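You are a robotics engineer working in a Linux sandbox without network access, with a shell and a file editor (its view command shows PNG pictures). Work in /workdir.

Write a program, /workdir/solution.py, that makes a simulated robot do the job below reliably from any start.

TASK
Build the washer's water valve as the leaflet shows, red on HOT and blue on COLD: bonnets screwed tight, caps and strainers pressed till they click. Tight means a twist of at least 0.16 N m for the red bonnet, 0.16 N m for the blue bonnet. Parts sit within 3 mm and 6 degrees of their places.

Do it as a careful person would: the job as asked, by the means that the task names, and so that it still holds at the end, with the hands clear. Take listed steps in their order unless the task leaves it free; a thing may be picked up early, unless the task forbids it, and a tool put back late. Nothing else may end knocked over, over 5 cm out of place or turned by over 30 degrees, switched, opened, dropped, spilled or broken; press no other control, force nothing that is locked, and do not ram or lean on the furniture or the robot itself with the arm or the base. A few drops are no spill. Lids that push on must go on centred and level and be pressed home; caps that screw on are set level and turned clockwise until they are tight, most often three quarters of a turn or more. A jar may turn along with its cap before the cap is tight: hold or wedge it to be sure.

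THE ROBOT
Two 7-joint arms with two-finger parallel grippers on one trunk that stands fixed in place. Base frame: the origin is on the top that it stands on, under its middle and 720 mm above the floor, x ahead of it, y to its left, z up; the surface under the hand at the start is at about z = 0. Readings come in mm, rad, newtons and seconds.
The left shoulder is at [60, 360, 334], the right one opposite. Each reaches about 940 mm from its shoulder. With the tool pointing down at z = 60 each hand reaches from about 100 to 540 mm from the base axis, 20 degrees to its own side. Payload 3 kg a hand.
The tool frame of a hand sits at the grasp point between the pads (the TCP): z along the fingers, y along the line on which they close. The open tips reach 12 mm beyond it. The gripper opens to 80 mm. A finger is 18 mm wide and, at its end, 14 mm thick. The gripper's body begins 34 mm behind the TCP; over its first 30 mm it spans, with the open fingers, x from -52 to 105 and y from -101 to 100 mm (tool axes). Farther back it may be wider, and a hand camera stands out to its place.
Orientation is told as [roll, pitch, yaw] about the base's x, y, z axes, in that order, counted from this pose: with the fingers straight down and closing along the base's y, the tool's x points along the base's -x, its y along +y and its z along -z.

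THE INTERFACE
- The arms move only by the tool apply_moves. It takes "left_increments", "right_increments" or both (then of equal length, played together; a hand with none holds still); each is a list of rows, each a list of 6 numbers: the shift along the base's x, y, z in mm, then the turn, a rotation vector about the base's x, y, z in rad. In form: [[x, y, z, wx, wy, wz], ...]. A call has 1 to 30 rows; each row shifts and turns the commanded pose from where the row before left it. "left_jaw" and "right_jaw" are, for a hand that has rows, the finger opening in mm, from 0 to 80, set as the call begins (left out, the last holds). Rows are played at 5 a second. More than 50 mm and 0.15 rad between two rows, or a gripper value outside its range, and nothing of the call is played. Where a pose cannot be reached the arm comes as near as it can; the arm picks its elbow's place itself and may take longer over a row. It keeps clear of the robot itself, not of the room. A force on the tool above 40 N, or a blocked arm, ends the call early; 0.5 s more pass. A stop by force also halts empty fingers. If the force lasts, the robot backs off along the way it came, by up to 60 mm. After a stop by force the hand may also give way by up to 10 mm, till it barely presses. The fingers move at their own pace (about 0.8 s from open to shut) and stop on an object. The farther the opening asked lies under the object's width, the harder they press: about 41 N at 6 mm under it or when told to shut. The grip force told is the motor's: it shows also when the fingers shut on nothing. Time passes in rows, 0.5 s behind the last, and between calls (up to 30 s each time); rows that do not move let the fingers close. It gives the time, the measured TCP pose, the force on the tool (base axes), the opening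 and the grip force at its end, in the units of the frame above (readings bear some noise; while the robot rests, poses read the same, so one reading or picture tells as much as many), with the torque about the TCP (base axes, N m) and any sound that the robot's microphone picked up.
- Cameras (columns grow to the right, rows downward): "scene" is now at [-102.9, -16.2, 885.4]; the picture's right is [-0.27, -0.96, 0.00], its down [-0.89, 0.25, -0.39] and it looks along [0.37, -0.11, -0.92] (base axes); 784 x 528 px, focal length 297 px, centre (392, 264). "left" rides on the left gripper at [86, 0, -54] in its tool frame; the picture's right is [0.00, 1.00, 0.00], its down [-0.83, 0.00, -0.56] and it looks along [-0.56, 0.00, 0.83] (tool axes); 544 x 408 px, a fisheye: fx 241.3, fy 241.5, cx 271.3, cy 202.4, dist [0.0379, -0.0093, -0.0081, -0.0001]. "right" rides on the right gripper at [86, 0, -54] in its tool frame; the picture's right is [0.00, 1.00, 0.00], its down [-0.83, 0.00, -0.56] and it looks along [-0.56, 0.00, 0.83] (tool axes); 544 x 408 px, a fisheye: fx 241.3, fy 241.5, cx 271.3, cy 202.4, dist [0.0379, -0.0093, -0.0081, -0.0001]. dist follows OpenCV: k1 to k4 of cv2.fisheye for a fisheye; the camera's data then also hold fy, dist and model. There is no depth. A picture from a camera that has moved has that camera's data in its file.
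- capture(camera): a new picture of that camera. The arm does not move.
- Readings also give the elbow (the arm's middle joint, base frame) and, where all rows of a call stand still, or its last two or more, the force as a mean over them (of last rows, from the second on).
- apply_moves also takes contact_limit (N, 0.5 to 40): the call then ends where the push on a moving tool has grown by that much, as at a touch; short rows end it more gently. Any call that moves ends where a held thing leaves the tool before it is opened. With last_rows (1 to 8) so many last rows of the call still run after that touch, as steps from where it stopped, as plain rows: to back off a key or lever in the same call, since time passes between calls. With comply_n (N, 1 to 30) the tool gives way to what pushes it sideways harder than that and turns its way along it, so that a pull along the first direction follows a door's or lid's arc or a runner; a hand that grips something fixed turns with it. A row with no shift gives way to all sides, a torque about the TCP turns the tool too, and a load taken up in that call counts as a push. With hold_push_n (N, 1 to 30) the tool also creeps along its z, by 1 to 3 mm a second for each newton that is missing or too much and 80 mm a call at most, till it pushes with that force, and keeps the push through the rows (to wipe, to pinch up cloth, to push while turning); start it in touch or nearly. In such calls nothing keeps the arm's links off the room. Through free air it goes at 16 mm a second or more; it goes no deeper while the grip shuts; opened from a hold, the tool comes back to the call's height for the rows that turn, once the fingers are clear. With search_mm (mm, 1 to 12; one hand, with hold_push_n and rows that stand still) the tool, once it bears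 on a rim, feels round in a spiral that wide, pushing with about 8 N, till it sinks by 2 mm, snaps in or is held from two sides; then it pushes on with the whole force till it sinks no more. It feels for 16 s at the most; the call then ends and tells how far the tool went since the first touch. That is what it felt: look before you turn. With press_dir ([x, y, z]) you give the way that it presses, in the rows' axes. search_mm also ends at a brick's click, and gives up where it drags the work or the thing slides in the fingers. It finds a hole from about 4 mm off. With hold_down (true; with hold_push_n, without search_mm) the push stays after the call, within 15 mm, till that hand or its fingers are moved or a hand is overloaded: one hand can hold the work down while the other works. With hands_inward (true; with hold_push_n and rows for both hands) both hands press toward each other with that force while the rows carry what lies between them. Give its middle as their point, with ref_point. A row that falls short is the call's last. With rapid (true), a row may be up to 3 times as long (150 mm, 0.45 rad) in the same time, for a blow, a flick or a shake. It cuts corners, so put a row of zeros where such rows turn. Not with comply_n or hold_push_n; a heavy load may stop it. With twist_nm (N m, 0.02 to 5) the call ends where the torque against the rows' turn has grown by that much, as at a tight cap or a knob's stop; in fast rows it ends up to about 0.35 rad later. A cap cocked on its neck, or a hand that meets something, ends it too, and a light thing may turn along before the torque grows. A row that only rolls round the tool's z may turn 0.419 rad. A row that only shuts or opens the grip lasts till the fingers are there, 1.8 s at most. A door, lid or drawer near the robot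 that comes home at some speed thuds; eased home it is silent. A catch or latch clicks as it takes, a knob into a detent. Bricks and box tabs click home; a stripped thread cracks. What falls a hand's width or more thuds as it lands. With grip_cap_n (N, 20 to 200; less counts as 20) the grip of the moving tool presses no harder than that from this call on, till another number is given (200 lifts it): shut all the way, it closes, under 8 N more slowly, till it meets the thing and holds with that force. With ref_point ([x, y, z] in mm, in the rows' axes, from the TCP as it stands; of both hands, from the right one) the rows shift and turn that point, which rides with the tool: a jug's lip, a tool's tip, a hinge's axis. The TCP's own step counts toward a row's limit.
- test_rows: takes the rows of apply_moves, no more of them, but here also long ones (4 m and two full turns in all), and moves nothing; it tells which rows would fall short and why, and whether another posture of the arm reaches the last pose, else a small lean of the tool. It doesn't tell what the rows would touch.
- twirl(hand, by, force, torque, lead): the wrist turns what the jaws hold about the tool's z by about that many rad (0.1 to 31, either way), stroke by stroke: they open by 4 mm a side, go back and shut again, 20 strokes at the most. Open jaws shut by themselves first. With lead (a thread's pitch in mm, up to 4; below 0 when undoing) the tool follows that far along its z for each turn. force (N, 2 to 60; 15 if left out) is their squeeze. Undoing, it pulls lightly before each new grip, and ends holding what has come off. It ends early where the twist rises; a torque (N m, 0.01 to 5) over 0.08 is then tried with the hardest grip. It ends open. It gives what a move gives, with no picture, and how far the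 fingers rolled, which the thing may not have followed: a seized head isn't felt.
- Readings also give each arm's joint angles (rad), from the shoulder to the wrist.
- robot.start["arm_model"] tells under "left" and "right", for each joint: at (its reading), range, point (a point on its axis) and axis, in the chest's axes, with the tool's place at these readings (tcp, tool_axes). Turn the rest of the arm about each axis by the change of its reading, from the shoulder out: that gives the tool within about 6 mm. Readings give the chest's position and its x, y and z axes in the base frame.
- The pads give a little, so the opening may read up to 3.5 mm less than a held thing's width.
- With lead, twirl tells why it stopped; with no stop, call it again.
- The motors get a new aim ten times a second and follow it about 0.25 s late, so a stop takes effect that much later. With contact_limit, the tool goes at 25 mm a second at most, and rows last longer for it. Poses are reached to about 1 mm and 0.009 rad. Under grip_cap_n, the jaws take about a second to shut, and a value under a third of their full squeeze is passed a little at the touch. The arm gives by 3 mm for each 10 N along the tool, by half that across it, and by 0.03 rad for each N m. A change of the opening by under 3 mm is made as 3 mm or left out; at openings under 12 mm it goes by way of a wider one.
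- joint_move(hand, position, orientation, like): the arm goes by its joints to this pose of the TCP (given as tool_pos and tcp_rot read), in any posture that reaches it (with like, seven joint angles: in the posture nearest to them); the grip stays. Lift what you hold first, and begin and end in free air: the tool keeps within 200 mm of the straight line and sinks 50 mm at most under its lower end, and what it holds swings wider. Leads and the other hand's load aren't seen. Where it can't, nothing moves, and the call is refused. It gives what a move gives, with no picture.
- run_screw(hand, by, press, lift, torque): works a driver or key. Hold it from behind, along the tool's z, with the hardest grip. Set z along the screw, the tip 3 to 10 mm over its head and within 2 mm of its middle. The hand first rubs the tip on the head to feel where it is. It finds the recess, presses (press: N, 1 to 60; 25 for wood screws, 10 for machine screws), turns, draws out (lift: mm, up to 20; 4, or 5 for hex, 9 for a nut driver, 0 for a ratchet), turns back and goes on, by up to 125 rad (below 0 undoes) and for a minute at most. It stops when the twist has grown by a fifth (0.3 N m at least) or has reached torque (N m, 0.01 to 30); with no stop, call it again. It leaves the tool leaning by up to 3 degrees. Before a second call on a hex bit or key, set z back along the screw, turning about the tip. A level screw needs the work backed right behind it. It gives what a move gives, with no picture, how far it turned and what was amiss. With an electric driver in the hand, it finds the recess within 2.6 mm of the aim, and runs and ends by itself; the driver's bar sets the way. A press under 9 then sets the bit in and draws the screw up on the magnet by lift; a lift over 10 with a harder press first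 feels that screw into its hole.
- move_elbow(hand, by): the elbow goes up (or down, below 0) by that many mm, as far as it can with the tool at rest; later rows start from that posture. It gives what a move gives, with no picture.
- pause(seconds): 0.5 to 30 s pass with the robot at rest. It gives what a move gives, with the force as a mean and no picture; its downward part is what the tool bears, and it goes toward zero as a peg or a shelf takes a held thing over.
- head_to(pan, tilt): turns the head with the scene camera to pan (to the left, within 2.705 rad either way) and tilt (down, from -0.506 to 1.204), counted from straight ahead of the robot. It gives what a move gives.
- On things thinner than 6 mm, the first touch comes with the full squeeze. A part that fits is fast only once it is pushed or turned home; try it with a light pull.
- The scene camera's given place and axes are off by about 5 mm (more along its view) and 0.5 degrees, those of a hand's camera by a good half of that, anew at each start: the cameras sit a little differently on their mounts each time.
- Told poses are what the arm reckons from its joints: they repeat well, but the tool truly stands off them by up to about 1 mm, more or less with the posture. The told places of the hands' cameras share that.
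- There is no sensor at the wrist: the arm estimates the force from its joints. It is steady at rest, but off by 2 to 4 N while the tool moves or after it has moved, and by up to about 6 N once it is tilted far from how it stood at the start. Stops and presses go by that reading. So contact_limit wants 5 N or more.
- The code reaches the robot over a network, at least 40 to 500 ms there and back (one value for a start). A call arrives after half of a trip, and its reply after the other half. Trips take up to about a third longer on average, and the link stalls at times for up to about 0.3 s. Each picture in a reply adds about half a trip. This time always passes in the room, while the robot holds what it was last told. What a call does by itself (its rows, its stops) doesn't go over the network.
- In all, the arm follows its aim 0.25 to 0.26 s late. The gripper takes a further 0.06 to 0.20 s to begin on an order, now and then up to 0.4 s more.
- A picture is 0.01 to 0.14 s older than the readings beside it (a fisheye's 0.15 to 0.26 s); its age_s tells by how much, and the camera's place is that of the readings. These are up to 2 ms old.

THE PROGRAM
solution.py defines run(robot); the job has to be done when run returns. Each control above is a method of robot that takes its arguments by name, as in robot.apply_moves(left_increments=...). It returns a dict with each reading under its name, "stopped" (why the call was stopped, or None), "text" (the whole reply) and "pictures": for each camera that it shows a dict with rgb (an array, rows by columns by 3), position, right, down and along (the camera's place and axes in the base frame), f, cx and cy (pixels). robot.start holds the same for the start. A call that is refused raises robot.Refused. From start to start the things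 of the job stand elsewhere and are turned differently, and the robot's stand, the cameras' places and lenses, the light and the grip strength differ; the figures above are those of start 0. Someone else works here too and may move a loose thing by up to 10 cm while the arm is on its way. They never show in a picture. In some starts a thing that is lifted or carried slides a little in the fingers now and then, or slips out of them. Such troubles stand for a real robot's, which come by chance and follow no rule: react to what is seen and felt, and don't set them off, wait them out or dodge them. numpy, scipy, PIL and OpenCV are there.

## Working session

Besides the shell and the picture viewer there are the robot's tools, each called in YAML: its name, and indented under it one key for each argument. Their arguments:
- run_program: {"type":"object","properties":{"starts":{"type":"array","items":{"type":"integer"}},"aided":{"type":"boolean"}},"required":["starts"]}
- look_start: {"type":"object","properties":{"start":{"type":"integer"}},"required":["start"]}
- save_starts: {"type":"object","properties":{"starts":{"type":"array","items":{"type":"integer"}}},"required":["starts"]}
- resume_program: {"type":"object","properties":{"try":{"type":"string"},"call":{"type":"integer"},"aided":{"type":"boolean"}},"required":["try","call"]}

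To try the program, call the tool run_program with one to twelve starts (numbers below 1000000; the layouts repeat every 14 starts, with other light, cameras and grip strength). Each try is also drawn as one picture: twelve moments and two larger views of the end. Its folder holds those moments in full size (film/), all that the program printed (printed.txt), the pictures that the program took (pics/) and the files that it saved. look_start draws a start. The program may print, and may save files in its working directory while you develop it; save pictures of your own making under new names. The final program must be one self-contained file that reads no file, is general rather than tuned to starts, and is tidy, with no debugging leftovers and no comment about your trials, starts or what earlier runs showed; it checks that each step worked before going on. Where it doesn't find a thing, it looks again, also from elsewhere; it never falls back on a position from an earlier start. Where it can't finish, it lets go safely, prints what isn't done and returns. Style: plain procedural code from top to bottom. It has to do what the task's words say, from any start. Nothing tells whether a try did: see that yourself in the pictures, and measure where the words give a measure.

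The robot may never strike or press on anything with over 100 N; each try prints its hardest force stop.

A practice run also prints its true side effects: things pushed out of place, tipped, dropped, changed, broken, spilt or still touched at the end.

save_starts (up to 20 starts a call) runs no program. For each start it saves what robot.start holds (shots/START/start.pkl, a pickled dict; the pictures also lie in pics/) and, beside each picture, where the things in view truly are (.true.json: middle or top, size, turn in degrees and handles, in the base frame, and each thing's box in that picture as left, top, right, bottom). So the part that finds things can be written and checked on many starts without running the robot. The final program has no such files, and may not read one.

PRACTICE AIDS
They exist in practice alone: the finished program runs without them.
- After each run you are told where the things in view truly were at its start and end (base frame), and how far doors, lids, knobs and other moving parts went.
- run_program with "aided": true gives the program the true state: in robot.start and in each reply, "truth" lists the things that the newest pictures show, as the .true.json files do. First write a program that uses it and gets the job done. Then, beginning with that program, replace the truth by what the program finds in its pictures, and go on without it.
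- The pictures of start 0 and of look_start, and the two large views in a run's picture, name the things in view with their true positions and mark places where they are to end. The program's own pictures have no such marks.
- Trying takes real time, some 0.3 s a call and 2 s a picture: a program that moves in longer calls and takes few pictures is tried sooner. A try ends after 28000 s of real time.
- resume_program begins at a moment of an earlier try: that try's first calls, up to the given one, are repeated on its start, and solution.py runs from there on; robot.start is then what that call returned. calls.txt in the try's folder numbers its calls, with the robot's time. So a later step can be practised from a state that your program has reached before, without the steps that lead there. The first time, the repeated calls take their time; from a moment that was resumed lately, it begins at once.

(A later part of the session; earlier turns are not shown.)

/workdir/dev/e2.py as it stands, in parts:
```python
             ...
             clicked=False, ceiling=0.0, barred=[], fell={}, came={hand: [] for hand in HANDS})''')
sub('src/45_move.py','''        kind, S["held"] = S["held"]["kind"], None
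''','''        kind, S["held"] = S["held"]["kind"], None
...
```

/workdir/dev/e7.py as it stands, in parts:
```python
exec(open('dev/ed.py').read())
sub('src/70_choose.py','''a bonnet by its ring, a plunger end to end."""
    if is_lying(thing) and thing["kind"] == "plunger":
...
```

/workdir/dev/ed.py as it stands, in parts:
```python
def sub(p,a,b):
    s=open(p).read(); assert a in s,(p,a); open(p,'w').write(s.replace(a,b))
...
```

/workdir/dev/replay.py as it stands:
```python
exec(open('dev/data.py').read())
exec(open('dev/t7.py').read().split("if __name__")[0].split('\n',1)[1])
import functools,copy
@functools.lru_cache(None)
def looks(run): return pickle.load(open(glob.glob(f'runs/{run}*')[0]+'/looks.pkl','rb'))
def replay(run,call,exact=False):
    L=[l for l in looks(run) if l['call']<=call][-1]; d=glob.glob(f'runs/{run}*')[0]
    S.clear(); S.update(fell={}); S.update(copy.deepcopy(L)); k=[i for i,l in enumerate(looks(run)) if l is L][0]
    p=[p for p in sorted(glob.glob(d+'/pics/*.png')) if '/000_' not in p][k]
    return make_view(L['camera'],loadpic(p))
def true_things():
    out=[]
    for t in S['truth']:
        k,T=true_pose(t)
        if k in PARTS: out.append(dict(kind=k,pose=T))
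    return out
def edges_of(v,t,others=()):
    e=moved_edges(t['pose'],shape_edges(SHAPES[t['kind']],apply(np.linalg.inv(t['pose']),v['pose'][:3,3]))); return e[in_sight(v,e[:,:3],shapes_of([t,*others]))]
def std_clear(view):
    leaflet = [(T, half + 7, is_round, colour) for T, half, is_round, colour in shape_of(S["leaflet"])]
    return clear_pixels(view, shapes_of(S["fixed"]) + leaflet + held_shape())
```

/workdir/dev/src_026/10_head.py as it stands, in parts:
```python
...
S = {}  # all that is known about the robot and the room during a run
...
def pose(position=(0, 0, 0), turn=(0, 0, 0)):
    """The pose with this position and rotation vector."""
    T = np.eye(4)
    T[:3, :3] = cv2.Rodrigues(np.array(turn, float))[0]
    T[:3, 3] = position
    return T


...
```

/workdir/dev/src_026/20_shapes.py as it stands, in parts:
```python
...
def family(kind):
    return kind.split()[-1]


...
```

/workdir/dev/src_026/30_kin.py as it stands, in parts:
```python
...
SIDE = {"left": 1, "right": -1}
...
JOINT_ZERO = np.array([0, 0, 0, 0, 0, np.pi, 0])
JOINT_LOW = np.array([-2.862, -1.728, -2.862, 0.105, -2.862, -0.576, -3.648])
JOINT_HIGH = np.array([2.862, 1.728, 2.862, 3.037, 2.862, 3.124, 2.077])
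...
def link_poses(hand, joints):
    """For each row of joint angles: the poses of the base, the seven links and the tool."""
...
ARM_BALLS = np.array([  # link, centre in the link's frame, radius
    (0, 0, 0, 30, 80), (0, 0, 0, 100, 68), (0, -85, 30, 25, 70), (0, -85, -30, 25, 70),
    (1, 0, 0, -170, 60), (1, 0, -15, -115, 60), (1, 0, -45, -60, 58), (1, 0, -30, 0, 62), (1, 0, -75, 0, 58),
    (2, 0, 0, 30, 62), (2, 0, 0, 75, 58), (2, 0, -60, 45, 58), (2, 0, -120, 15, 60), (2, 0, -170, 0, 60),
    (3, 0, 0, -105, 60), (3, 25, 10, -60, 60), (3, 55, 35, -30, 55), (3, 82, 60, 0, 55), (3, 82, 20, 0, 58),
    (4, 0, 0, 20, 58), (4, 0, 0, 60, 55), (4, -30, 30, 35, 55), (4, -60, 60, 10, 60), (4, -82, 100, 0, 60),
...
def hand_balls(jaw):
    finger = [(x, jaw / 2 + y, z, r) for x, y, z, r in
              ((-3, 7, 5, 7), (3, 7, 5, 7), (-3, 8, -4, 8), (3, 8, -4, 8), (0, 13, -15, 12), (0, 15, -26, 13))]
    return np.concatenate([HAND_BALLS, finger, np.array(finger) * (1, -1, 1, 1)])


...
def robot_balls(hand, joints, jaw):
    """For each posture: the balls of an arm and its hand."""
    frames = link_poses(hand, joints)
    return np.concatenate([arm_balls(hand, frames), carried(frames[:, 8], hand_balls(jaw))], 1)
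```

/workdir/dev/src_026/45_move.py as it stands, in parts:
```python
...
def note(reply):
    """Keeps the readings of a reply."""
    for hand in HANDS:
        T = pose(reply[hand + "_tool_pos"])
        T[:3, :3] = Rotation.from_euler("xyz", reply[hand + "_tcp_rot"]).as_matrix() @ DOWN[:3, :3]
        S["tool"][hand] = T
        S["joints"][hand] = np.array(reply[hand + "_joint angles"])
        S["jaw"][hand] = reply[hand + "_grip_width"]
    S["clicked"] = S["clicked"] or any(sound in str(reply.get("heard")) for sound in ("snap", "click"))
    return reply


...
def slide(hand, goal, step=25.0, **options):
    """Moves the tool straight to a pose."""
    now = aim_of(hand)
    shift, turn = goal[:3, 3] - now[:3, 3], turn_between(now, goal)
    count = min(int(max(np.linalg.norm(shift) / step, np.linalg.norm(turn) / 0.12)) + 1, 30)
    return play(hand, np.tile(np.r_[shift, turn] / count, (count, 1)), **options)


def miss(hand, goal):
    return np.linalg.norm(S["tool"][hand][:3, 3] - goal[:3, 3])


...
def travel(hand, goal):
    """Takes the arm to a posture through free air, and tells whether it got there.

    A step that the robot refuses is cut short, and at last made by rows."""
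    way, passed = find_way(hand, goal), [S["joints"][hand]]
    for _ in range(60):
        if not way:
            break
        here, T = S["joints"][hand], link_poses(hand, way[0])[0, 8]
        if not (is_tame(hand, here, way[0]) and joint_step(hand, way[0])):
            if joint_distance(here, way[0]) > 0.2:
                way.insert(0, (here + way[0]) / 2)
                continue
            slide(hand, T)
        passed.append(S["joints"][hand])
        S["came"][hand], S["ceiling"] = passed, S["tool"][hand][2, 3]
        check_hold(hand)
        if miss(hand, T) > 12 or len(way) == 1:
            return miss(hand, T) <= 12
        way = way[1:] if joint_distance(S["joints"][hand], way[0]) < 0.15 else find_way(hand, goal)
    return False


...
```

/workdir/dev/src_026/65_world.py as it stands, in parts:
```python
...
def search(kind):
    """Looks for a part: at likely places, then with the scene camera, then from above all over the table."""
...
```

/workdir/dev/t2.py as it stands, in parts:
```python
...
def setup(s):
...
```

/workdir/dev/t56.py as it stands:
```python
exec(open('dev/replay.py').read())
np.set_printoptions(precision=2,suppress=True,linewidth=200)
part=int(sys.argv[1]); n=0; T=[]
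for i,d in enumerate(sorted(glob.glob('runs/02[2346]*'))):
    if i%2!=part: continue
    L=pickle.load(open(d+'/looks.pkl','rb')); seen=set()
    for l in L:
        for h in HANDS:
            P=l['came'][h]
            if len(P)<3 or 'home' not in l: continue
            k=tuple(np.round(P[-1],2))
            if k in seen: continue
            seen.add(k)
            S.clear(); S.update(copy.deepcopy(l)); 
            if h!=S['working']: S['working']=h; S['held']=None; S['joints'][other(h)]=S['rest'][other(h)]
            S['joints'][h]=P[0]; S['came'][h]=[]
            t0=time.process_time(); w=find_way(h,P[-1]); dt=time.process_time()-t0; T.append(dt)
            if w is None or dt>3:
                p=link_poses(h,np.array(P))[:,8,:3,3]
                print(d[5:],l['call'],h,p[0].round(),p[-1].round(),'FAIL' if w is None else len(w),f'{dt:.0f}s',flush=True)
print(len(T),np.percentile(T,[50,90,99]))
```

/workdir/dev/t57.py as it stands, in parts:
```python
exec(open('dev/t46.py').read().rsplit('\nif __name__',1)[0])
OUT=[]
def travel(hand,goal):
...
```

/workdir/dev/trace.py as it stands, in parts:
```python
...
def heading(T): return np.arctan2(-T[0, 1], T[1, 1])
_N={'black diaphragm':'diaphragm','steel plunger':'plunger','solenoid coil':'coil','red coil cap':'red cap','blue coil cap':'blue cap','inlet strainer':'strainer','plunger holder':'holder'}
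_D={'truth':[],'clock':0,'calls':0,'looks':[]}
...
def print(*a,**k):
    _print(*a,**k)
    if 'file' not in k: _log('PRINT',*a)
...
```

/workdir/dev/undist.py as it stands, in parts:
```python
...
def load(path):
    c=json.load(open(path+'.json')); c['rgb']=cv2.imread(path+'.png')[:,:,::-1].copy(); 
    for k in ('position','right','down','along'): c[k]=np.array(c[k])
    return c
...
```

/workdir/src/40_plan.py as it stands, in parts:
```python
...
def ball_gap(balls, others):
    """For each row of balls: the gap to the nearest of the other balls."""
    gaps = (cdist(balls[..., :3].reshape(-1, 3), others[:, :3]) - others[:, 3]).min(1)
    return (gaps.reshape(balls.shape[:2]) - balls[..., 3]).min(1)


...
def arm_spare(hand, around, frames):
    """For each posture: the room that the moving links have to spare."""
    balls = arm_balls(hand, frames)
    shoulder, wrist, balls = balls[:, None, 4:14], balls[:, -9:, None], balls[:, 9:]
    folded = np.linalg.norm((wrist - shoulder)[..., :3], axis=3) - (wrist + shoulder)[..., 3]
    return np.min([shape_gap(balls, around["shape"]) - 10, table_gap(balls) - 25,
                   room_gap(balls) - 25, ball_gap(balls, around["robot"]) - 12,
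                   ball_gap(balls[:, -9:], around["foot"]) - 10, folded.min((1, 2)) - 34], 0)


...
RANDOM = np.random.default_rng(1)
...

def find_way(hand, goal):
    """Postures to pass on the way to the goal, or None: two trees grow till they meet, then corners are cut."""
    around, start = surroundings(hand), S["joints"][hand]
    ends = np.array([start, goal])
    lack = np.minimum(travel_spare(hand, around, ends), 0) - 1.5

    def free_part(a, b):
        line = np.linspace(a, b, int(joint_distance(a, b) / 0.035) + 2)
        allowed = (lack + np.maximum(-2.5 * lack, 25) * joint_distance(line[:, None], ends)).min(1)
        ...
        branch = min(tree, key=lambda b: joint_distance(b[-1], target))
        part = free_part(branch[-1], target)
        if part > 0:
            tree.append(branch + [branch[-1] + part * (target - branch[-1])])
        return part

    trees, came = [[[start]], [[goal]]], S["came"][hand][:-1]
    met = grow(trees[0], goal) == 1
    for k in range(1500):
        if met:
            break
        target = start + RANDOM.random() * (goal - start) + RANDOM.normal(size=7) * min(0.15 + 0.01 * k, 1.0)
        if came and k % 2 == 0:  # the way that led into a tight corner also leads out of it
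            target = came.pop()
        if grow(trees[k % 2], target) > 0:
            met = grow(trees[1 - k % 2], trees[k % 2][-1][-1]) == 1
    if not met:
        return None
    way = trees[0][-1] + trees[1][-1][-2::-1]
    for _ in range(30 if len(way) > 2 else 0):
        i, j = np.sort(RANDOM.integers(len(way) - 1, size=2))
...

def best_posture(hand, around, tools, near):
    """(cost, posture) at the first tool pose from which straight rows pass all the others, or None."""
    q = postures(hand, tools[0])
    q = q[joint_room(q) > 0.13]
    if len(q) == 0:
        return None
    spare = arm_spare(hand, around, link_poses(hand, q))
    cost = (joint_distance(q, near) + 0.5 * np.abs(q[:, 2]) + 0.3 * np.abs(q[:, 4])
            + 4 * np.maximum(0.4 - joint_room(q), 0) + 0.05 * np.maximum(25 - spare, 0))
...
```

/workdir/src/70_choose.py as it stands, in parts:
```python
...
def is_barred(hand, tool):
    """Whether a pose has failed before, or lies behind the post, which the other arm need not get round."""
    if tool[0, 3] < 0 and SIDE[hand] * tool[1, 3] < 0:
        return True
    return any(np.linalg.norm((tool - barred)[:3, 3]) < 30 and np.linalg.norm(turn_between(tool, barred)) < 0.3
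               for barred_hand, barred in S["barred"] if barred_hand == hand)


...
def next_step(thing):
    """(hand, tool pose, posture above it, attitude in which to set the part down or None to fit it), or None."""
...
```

```bash
cd /workdir; python - <<'E'
exec(open('dev/ed.py').read())
sub('src/70_choose.py','''    """Whether a pose has failed before, or lies behind the post, which the other arm need not get round."""
    if tool[0, 3] < 0 and SIDE[hand] * tool[1, 3] < 0:
        return True
''','')
E
cat > dev/t61.py <<'E'
exec(open('dev/replay.py').read())
import re,collections
np.set_printoptions(precision=2,suppress=True,linewidth=220)
rows,acc=pickle.load(open('dev/refused.pkl','rb'))
cnt=collections.Counter((r[0],tuple(r[3])) for r in rows)
bad=[k[1] for k,c in cnt.items() if c>=3]
for d in glob.glob('runs/027*'):
    c=collections.Counter(re.search(r'(\[[^\[]*\])\s*$',l)[1] for l in open(d+'/log.txt') if 'REFUSED' in l)
    bad+=[tuple(eval(k)) for k,n in c.items() if n>=3]
bad=np.array(bad); good=np.array([r[2] for r in acc if r[2][3]>2.45])
link=np.r_[ARM_BALLS[:,0],np.full(len(hand_balls(46)),8)]
def feats(Q):
    B=robot_balls('right',Q,46); F={}
    for i in (0,1,2,3):
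        for j in (5,6,7,8):
            if j-i>=3:
                a,b=B[:,link==i,None],B[:,None,link==j]
                F[i,j]=(np.linalg.norm((a-b)[...,:3],axis=3)-a[...,3]-b[...,3]).min((1,2))
    return F
Fb,Fg=feats(bad),feats(good)
print(len(bad),len(good))
for k in Fb: print(k,'good pct .1,1,3,10',np.percentile(Fg[k],[0.1,1,3,10]).round(),'bad pct 10,25,50,75',np.percentile(Fb[k],[10,25,50,75]).round())
keys=list(Fb); print(keys)
for i in np.argsort(bad[:,2])[::max(1,len(bad)//45)]: print(bad[i],np.array([Fb[k][i] for k in keys]).round())
pickle.dump((bad,good),open('dev/badgood.pkl','wb'))
E
python dev/t61.py
```

```text
108 4101
(0, 5) good pct .1,1,3,10 [150. 175. 184. 222.] bad pct 10,25,50,75 [159. 169. 190. 204.]
(0, 6) good pct .1,1,3,10 [151. 163. 174. 211.] bad pct 10,25,50,75 [208. 223. 234. 249.]
(0, 7) good pct .1,1,3,10 [113. 122. 133. 154.] bad pct 10,25,50,75 [162. 193. 214. 232.]
(0, 8) good pct .1,1,3,10 [ 43.  83. 101. 122.] bad pct 10,25,50,75 [118. 153. 174. 197.]
(1, 5) good pct .1,1,3,10 [ 65.  71.  78. 130.] bad pct 10,25,50,75 [ 81.  88.  97. 103.]
(1, 6) good pct .1,1,3,10 [ 65.  71.  87. 155.] bad pct 10,25,50,75 [163. 172. 181. 193.]
(1, 7) good pct .1,1,3,10 [ 74.  91. 102. 138.] bad pct 10,25,50,75 [145. 173. 192. 211.]
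(1, 8) good pct .1,1,3,10 [ 51.  79.  98. 119.] bad pct 10,25,50,75 [111. 141. 160. 194.]
(2, 5) good pct .1,1,3,10 [14. 23. 52. 77.] bad pct 10,25,50,75 [-12.  -1.   5.   9.]
(2, 6) good pct .1,1,3,10 [41. 52. 63. 79.] bad pct 10,25,50,75 [70. 78. 82. 94.]
(2, 7) good pct .1,1,3,10 [ 54.  73.  88. 122.] bad pct 10,25,50,75 [ 97. 110. 130. 154.]
(2, 8) good pct .1,1,3,10 [ 46.  78. 104. 128.] bad pct 10,25,50,75 [101. 113. 136. 171.]
(3, 6) good pct .1,1,3,10 [168. 171. 179. 202.] bad pct 10,25,50,75 [240. 245. 248. 253.]
(3, 7) good pct .1,1,3,10 [254. 259. 263. 278.] bad pct 10,25,50,75 [292. 308. 333. 345.]
(3, 8) good pct .1,1,3,10 [208. 255. 287. 307.] bad pct 10,25,50,75 [294. 307. 334. 372.]
[(0, 5), (0, 6), (0, 7), (0, 8), (1, 5), (1, 6), (1, 7), (1, 8), (2, 5), (2, 6), (2, 7), (2, 8), (3, 6), (3, 7), (3, 8)]
[ 1.25  0.5   0.18  2.32  0.04 -0.27 -0.17] [332. 324. 434. 406. 253. 314. 430. 421. 153. 305. 413. 459. 255. 362. 435.]
[ 1.81 -0.22  0.86  2.99 -1.18  0.78 -1.28] [127. 165. 135. 107.  63. 144. 146. 143. -19.  78. 127. 146. 235. 311. 328.]
[ 0.63  1.2   0.91  1.36 -0.04  0.8   1.57] [422. 540. 578. 576. 373. 536. 580. 582. 221. 424. 501. 515. 283. 375. 393.]
[ 0.6   1.2   0.94  1.42 -0.07  0.73  1.63] [417. 529. 572. 572. 369. 526. 574. 578. 219. 420. 501. 515. 284. 380. 398.]
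[-0.23 -0.41  1.28  2.85 -1.01  0.14 -0.27] [171. 252. 212. 210. 119. 195. 204. 207.  18. 100. 162. 182. 254. 349. 385.]
[-1.77  1.53  1.43  2.9  -1.32  1.37  1.87] [173. 205. 162. 118.  89. 175. 145. 117. -12.  82. 107. 117. 248. 286. 295.]
[-1.76  1.54  1.43  2.9  -1.32  1.38  1.87] [174. 206. 162. 118.  89. 175. 145. 116. -12.  82. 106. 117. 248. 286. 294.]
[-1.72  1.42  1.44  2.91 -1.27  1.25  1.87] [173. 202. 160. 117.  87. 171. 142. 116. -14.  79. 105. 117. 246. 292. 302.]
[-1.8   1.26  1.47  2.83 -1.49  2.04  0.03] [172. 206. 124.  84. 107. 194. 117.  91.   7. 104. 123. 126. 257. 300. 241.]
[-1.63  0.06  1.5   2.88 -0.92  0.99 -0.23] [158. 214. 133.  93. 115. 183. 128. 101.  17.  86. 130. 134. 249. 341. 333.]
[-0.7   0.99  1.51  2.83 -1.49  1.06 -1.58] [169. 234. 220. 197. 107. 202. 209. 200.   6. 103. 157. 174. 257. 333. 347.]
[-1.75  0.56  1.52  2.87 -1.26  1.4  -0.05] [159. 202. 121.  84. 100. 187. 115.  92.  -0.  91. 123. 129. 252. 331. 299.]
[-1.05  0.75  1.53  2.84 -1.45  0.74  1.13] [164. 232. 235. 158. 105. 200. 223. 159.   4. 100. 163. 166. 256. 354. 377.]
[-0.73  0.74  1.55  2.86 -1.29  0.77 -2.45] [169. 226. 229. 200. 102. 193. 217. 203.   2.  94. 159. 191. 253. 352. 395.]
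[-0.73  0.65  1.56  2.87 -1.24  0.7  -1.43] [167. 223. 197. 169. 101. 189. 185. 174.   1.  90. 141. 155. 252. 335. 353.]
[-1.77  0.94  1.56  2.95 -0.79  0.88  1.52] [192. 196. 161. 114. 102. 160. 144. 110.   9.  63. 104. 112. 240. 309. 321.]
[-0.74  0.61  1.57  2.87 -1.21  0.66 -1.97] [168. 223. 228. 200. 102. 190. 217. 203.   3.  90. 159. 185. 251. 352. 375.]
[-0.57  0.12  1.57  2.84 -1.48  0.25 -0.97] [152. 233. 193. 186. 104. 201. 183. 184.   3. 100. 144. 166. 256. 340. 371.]
[-0.56  0.13  1.57  2.84 -1.5   0.26 -1.09] [152. 233. 201. 193. 104. 201. 191. 190.   3. 100. 147. 170. 256. 341. 372.]
[-1.1   0.8   1.58  2.86 -1.4   0.81  1.29] [168. 231. 233. 158.  99. 194. 220. 157.  -1.  94. 158. 162. 253. 347. 367.]
[-0.56  0.19  1.58  2.83 -1.58  0.32 -1.1 ] [155. 238. 208. 200. 107. 204. 198. 197.   6. 103. 149. 173. 257. 342. 373.]
[-0.62  0.26  1.58  2.85 -1.38  0.37 -1.22] [155. 230. 204. 192. 103. 197. 193. 190.   3.  97. 148. 168. 254. 342. 370.]
[-0.74  0.53  1.6   2.88 -1.13  0.59 -1.49] [169. 221. 200. 172. 102. 187. 188. 176.   5.  87. 142. 155. 250. 337. 357.]
[-0.75  0.5   1.61  2.89 -1.11  0.56 -2.03] [167. 218. 227. 198. 100. 183. 215. 201.   4.  84. 158. 184. 249. 350. 378.]
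[-1.83  1.09  1.62  2.95 -0.89  1.04  1.56] [202. 210. 172. 120.  94. 163. 150. 111.   4.  64.  95. 101. 240. 298. 308.]
[-1.38  1.58  1.63  2.91 -1.35  1.77 -2.39] [195. 240. 205. 155.  84. 178. 185. 145. -14.  78. 115. 127. 246. 308. 302.]
[-0.55  1.07  1.64  2.82 -1.33  1.12 -1.16] [202. 257. 213. 179. 113. 207. 195. 176.  15. 106. 127. 138. 258. 314. 327.]
[-1.81  1.06  1.64  2.95 -0.89  1.02  1.59] [202. 212. 173. 122.  94. 163. 151. 113.   5.  64.  94. 101. 240. 299. 309.]
[-0.56  0.93  1.65  2.83 -1.27  0.99 -1.19] [199. 253. 211. 178. 112. 204. 193. 175.  14. 103. 128. 140. 257. 320. 334.]
[-1.16  1.2   1.66  2.9  -1.36  1.48  0.13] [188. 238. 184. 137.  87. 181. 166. 135. -11.  81. 123. 117. 248. 327. 286.]
[-1.92  1.53  1.67  2.9  -1.46  1.56  1.51] [193. 249. 225. 164.  85. 181. 202. 150. -14.  82. 120. 129. 248. 290. 294.]
[-0.8   0.49  1.67  2.9  -1.05  0.56 -2.07] [171. 219. 228. 198.  99. 180. 216. 200.   7.  81. 157. 181. 247. 349. 377.]
[-1.21  0.91  1.68  2.9  -1.29  0.96  1.63] [180. 233. 208. 173.  89. 181. 190. 167.  -7.  82. 127. 138. 248. 320. 334.]
[-0.72  1.44  1.69  2.91 -1.43  1.47 -3.05] [195. 247. 212. 172.  82. 178. 184. 163. -15.  79. 122. 133. 246. 328. 340.]
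[-0.81  0.41  1.7   2.87 -1.19  0.49 -2.38] [169. 231. 240. 217. 102. 190. 226. 217.   8.  91. 164. 199. 251. 351. 404.]
[-1.13  0.78  1.73  2.9  -1.13  0.86  0.16] [189. 234. 224. 162.  95. 180. 207. 153.   4.  82. 148. 134. 247. 346. 339.]
[-1.54  1.58  1.74  2.91 -1.41  1.62 -1.25] [203. 258. 211. 166.  82. 177. 176. 152. -13.  79.  89.  96. 246. 269. 273.]
[-0.88  0.43  1.75  2.89 -1.08  0.48 -1.37] [174. 227. 203. 179. 100. 183. 188. 180.  12.  85. 138. 152. 249. 337. 359.]
[-1.98  1.01  1.76  2.88 -1.23  1.08 -2.27] [204. 253. 247. 210.  97. 187. 225. 202.   5.  89. 146. 163. 250. 344. 363.]
[-0.89  0.39  1.76  2.87 -1.24  0.42 -1.84] [169. 235. 246. 227.  99. 190. 231. 225.   8.  92. 165. 187. 252. 349. 381.]
[-1.16  0.7   1.77  2.91 -1.05  0.79  0.11] [190. 231. 224. 161.  95. 176. 206. 153.   9.  79. 149. 133. 246. 346. 343.]
[-1.53  1.18  1.79  2.93 -1.12  1.44 -2.58] [212. 246. 212. 161.  85. 170. 187. 147.  -0.  73. 113. 118. 243. 320. 324.]
[-2.02  0.93  1.8   2.91 -1.18  1.   -1.25] [199. 245. 202. 162.  89. 177. 175. 153.   2.  80. 103. 114. 246. 307. 321.]
[-1.3   0.95  1.83  2.92 -1.18  1.26  0.01] [200. 247. 193. 143.  85. 173. 169. 136.   0.  78. 119. 109. 245. 331. 301.]
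[-0.95  0.36  1.83  2.9  -1.06  0.4  -1.74] [171. 226. 229. 207.  97. 179. 214. 205.  14.  83. 154. 170. 247. 345. 371.]
[-2.06  0.91  1.85  2.91 -1.14  0.99 -1.77] [205. 251. 236. 198.  90. 176. 210. 189.   7.  81. 129. 136. 246. 323. 334.]
[-2.07  0.89  1.86  2.91 -1.13  0.97 -0.24] [205. 251. 214. 173.  90. 176. 182. 163.   8.  81. 126. 132. 246. 337. 342.]
[-1.59  1.05  1.86  2.94 -1.04  1.33 -2.64] [214. 247. 215. 164.  85. 166. 188. 149.   7.  71. 115. 119. 242. 323. 331.]
[-0.88  1.15  1.86  2.94 -1.22  1.2   0.47] [207. 253. 242. 159.  77. 167. 208. 138.  -6.  72. 126.  93. 242. 332. 301.]
[-1.57  1.1   1.88  2.95 -1.04  1.38 -2.6 ] [217. 249. 214. 162.  82. 162. 184. 146.   6.  69. 110. 113. 240. 319. 324.]
[-2.1   0.84  1.9   2.92 -1.07  0.93 -1.81] [207. 249. 236. 197.  89. 172. 209. 187.  12.  79. 129. 136. 244. 326. 337.]
[-0.95  1.02  1.95  2.95 -1.12  1.08  0.4 ] [212. 254. 246. 163.  77. 162. 207. 141.   4.  72. 130.  94. 241. 334. 309.]
[-1.75  1.18  1.96  2.94 -1.12  1.25 -1.44] [226. 267. 227. 178.  80. 165. 178. 158.   7.  75.  87.  90. 242. 286. 294.]
[-1.03  1.    2.03  2.96 -1.04  1.07  0.04] [220. 259. 237. 182.  76. 158. 188. 158.  13.  71. 129.  98. 239. 333. 309.]
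```

```bash
cd /workdir; python - <<'E'
exec(open('dev/ed.py').read())
sub('src/40_plan.py',"balls[:, -9:, None], balls[:, 9:]","balls[:, -13:, None], balls[:, 9:]")
sub('src/40_plan.py',"""                   ball_gap(balls[:, -9:], around["foot"]) - 10, folded.min((1, 2)) - 34], 0)""",
"""                   ball_gap(balls[:, -9:], around["foot"]) - 10,
                   folded[:, :4].min((1, 2)) - 23, folded[:, 4:].min((1, 2)) - 34], 0)""")
sub('src/30_kin.py',"JOINT_LOW = np.array([-2.862, -1.728,","JOINT_LOW = np.array([-2.862, -1.43,")
sub('src/45_move.py','''        here, T = S["joints"][hand], link_poses(hand, way[0])[0, 8]
''','''        here, T, stopped = S["joints"][hand], link_poses(hand, way[0])[0, 8], None
''')
sub('src/45_move.py','''            slide(hand, T)
        passed''','''            stopped = slide(hand, T)["stopped"]
        passed''')
sub('src/45_move.py','''        if miss(hand, T) > 12 or len(way) == 1:
            return miss(hand, T) <= 12
''','''        if stopped or miss(hand, T) > 12 or len(way) == 1:
            return len(way) == 1 and miss(hand, T) <= 12
''')
E
cat > dev/t62.py <<'E'
exec(open('dev/common.py').read())
bad,good=pickle.load(open('dev/badgood.pkl','rb'))
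for Q in (bad,good):
    B=robot_balls('right',Q,46)[:,:40]; a,b=B[:,None,4:14],B[:,-13:-9,None]
    f=(np.linalg.norm((a-b)[...,:3],axis=3)-(a+b)[...,3]).min((1,2)); print(len(Q),(f<23).sum(),np.sort(f[(f>12)&(f<34)]).round())
E
python dev/t62.py
(timeout 560 python dev/t57.py 0 0 0 0 2 4 8 10 12 13 > /tmp/o1.txt 2>&1 &) ; timeout 560 python dev/t57.py 6 6 6 6 1 3 5 7 9 11 > /tmp/o2.txt 2>&1; sleep 5; cat /tmp/o1.txt /tmp/o2.txt
```

```text
108 100 [12. 13. 13. 14. 14. 14. 14. 14. 15. 17. 18. 18. 19.]
4101 42 [12. 13. 14. 14. 14. 14. 14. 14. 15. 15. 15. 15. 15. 16. 16. 16. 17. 17. 18. 18. 18. 18. 18. 18. 19. 19. 19. 19. 19. 19. 19. 19. 20. 20. 20. 20. 21. 22. 22. 23. 23. 24.
 25. 25. 26. 26. 26. 26. 26. 26. 27. 27. 28. 30. 30. 30. 31. 31. 31. 32. 32. 33.]
0  diaphr:B diaphr:h red bo:hB blue b:BBB plunge:B plunge:B coil:B coil:B red ca:<10s left [ 325. -226.  162.]->[ -51. -156.  100.]>B<16s left [ -51. -156.  100.]->[255. -33. 100.]>B blue c:BB strain:B strain:h 61s
0  diaphr:B diaphr:h red bo:hB blue b:BBB plunge:B plunge:B coil:B coil:B red ca:<NOWAY left [ 325. -226.  162.]->[ -51. -156.  100.]>BB blue c:BB strain:B strain:h 44s
0  diaphr:B diaphr:h red bo:hB blue b:BBB plunge:B plunge:B coil:B coil:B red ca:<NOWAY left [ 325. -226.  162.]->[ -51. -156.  100.]>BB blue c:BB strain:B strain:h 73s
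0  diaphr:B diaphr:h red bo:hB blue b:BBB plunge:B plunge:B coil:B coil:B red ca:<NOWAY left [ 325. -226.  162.]->[ -51. -156.  100.]><8s left [ 325. -226.  162.]->[ -51. -156.  100.]>BB blue c:BB strain:B strain:h 82s
2  diaphr:B diaphr:h red bo:BB blue b:BBB plunge:B coil:BB coil:BB red ca:hB blue c:BB strain:h strain:B 48s
4  diaphr:BB diaphr:h red bo:hB blue b:BBB plunge:B plunge:B coil:B coil:B red ca:B blue c:hB strain:BB strain:BB 50s
8  diaphr:B diaphr:B red bo:hB blue b:BBB plunge:B plunge:B coil:B coil:BB red ca:B blue c:B strain:BB strain:h 40s
10  diaphr:B diaphr:h red bo:BB blue b:BBB plunge:B plunge:B coil:B coil:hB red ca:BB blue c:B strain:B strain:B 32s
12  diaphr:B diaphr:h red bo:hB blue b:BB plunge:B plunge:B coil:B coil:BB red ca:B blue c:BB strain:B strain:B 42s
13  diaphr:B diaphr:B red bo:BB blue b:BB plunge:B plunge:B coil:BB coil:B red ca:B blue c:B strain:BB strain:h 35s
6  diaphr:B diaphr:B red bo:BBB blue b:hB plunge:B plunge:B coil:hB coil:B red ca:hB blue c:B strain:BB strain:BB 41s
6  diaphr:B diaphr:B red bo:BBB blue b:hB plunge:B plunge:B coil:hB coil:B red ca:hB blue c:<NOWAY right [325. 226. 154.]->[-93. 175.  98.]><NOWAY right [325. 226. 154.]->[-93. 175.  98.]><NOWAY right [325. 226. 154.]->[-93. 175.  98.]><12s right [325. 226. 154.]->[-93. 175.  98.]>B strain:BB strain:BB 117s
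6  diaphr:B diaphr:B red bo:BBB blue b:hB plunge:B plunge:B coil:hB coil:B red ca:hB blue c:<25s right [325. 226. 154.]->[-93. 175.  98.]>B strain:BB strain:BB 84s
6  diaphr:B diaphr:B red bo:BBB blue b:hB plunge:B plunge:B coil:hB coil:B red ca:hB blue c:<15s right [325. 226. 154.]->[-93. 175.  98.]>B strain:BB strain:BB 86s
1  diaphr:B diaphr:B red bo:hB blue b:BBB plunge:B plunge:B coil:BB coil:hB red ca:B blue c:hB strain:B strain:h 46s
3  diaphr:B diaphr:B red bo:hB blue b:BBB plunge:B plunge:B coil:B coil:hB red ca:B blue c:hB strain:BB strain:B 72s
5  diaphr:B diaphr:h red bo:hB blue b:BBB plunge:B plunge:B coil:B coil:B red ca:B blue c:B strain:BB strain:h 43s
7  diaphr:B diaphr:h red bo:hB blue b:BB plunge:B plunge:B coil:B coil:B red ca:BB blue c:B strain:B strain:B 18s
9  diaphr:h diaphr:h red bo:BB blue b:hB plunge:B plunge:B coil:BB coil:B red ca:B blue c:B strain:h strain:BB 26s
```

```bash
cd /workdir; cat > dev/t63.py <<'E'
exec(open('dev/t57.py').read().rsplit('\nif __name__',1)[0])
import inspect
SRC=open('src/40_plan.py').read(); SRC=SRC[SRC.index('def find_way'):SRC.index('def best_posture')]
def case(s):
    setup(s); S['fell']={}; kind='red cap' if s==0 else 'blue cap'
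    t=[t for t in S['loose'] if t['kind']==kind][0]
    S['loose']=[x for x in S['loose'] if family(x['kind']) in ('cap','strainer','holder')]
    S['home']=dict(kind=kind,pose=S['fixed'][0]['pose']@pose((40,0,93))); S['can fit']={}
    h=S['builder']; S['joints'][h]=np.array([1.11,0.49,0.05,1.84,-0.03,0.81,-0.93]); S['working']=h
    hand,tool,q,att=next_step(t); return hand,q
V={'base':SRC,
   'est':SRC.replace("        if came and k % 2","        if k % 4 > 1:\n            target = trees[k % 2][RANDOM.integers(len(trees[k % 2]))][-1] + 0.5 * RANDOM.normal(size=7)\n        if came and k % 2"),
   'wide':SRC.replace("RANDOM.normal(size=7) * min(0.15 + 0.01 * k, 1.0)","RANDOM.normal(size=7) * min(0.15 + 0.01 * k, 1.0) * (1,1,0.8,0.5,0.6,0.5,0.6)"),
   'fold':SRC.replace("        if came and k % 2","        if k > 40 and k % 4 > 1:\n            target[[1, 3]] = RANDOM.uniform(-1.35, 0), RANDOM.uniform(2.4, 2.9)\n            target[5] = np.pi - target[1] - target[3] + 0.3 * RANDOM.normal()\n        if came and k % 2"),
}
for name in sys.argv[2:]:
  exec(V[name])
  for HIGHEST in (440,480):
    for s in (int(sys.argv[1]),):
        hand,q=case(s); R=[]
        for i in range(5):
            t0=time.process_time(); w=find_way(hand,q); R.append(f"{time.process_time()-t0:.0f}{'!'*(w is None)}")
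        print(name,HIGHEST,s,*R,flush=True)
E
(timeout 575 python dev/t63.py 0 fold est wide base > /tmp/o1.txt 2>&1 &) ; timeout 570 python dev/t63.py 6 fold est wide base > /tmp/o2.txt 2>&1; sleep 5; cat /tmp/o1.txt /tmp/o2.txt
```

```text
fold 440 0 3 8 9 4 5
fold 480 0 10 2 12 2 6
est 440 0 7 13! 5 13! 12!
est 480 0 8 12! 7 11! 10
wide 440 0 10! 10 13! 12! 13!
wide 480 0 12! 12! 13! 11 12!
base 440 0 14! 15! 12 16! 12
fold 440 6 2 6 3 6 4
fold 480 6 3 6 8 2 3
est 440 6 13! 14! 14! 13! 12!
est 480 6 6 12! 13! 11! 11!
wide 440 6 10! 10! 11! 17! 12!
wide 480 6 14! 15! 12! 11! 13!
base 440 6 14! 13 16! 16! 16!
base 480 6 15! 9 15! 5 6
```

```bash
cd /workdir; python - <<'E'
exec(open('dev/ed.py').read())
sub('src/40_plan.py','''        if came and k % 2 == 0:''','''        if k > 40 and k % 4 > 1:  # a folded arm, with its hand down, gets through narrow places
            lift, bend = RANDOM.uniform((-1.35, 2.4), (0, 2.9))
            target[1::2] = lift, bend, np.pi - lift - bend + 0.3 * RANDOM.normal()
        if came and k % 2 == 0:''')
sub('src/40_plan.py','range(1500)','range(2500)')
E
(timeout 500 python dev/t56.py 0 > /tmp/o1.txt 2>&1 &) ; timeout 500 python dev/t56.py 1 > /tmp/o2.txt 2>&1; sleep 40; cat /tmp/o1.txt /tmp/o2.txt
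```

```text
022_start727 409 left [322. 257. 342.] [ 96.  24. 108.] 3 5s
023_start840 273 left [ 266. -172.  161.] [ 73. 112. 108.] 2 3s
023_start840 327 left [ 322. -229.  162.] [ -52. -158.   97.] 6 10s
023_start840 342 left [ -51. -156.   96.] [ 267. -173.  154.] 6 16s
023_start846 342 right [323. 229. 149.] [-95. 178.  98.] 5 9s
023_start846 356 right [-94. 176.  99.] [265. 172. 154.] 6 20s
026_start981 298 left [320. 253. 342.] [ 412. -151.  108.] 3 4s
026_start985 141 left [331. 286. 342.] [ 482. -246.  118.] 4 3s
451 [0.23 1.06 4.29]
023_start845 108 left [320. 253. 341.] [ 517. -245.  118.] 3 3s
023_start849 97 right [ 321. -253.  342.] [338.  83.  93.] 3 3s
026_start980 64 left [ 268. -171.   97.] [333. 288. 342.] 2 3s
026_start980 327 left [-114.  140.  122.] [149. -71.  99.] 7 9s
026_start986 380 right [323. 227. 146.] [-95. 175.  98.] 6 5s
026_start986 394 right [-95. 175.  99.] [267. 171. 154.] FAIL 27s
435 [0.26 0.86 3.17]
```

```bash
cd /workdir; python - <<'E'
exec(open('dev/ed.py').read())
sub('src/45_move.py','''    """Keeps the readings of a reply."""
''','''    """Keeps the readings of a reply, and reports an arm that was blocked."""
    if "blocked" in str(reply["stopped"]):
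        print(reply["stopped"])
''')
E
awk 'length>120' src/*.py; rm -rf dev/src_028; cp -r src dev/src_028; cat src/*.py dev/trace.py > solution.py; python -c "import ast;ast.parse(open('solution.py').read())"
```

```text
(no output)
```

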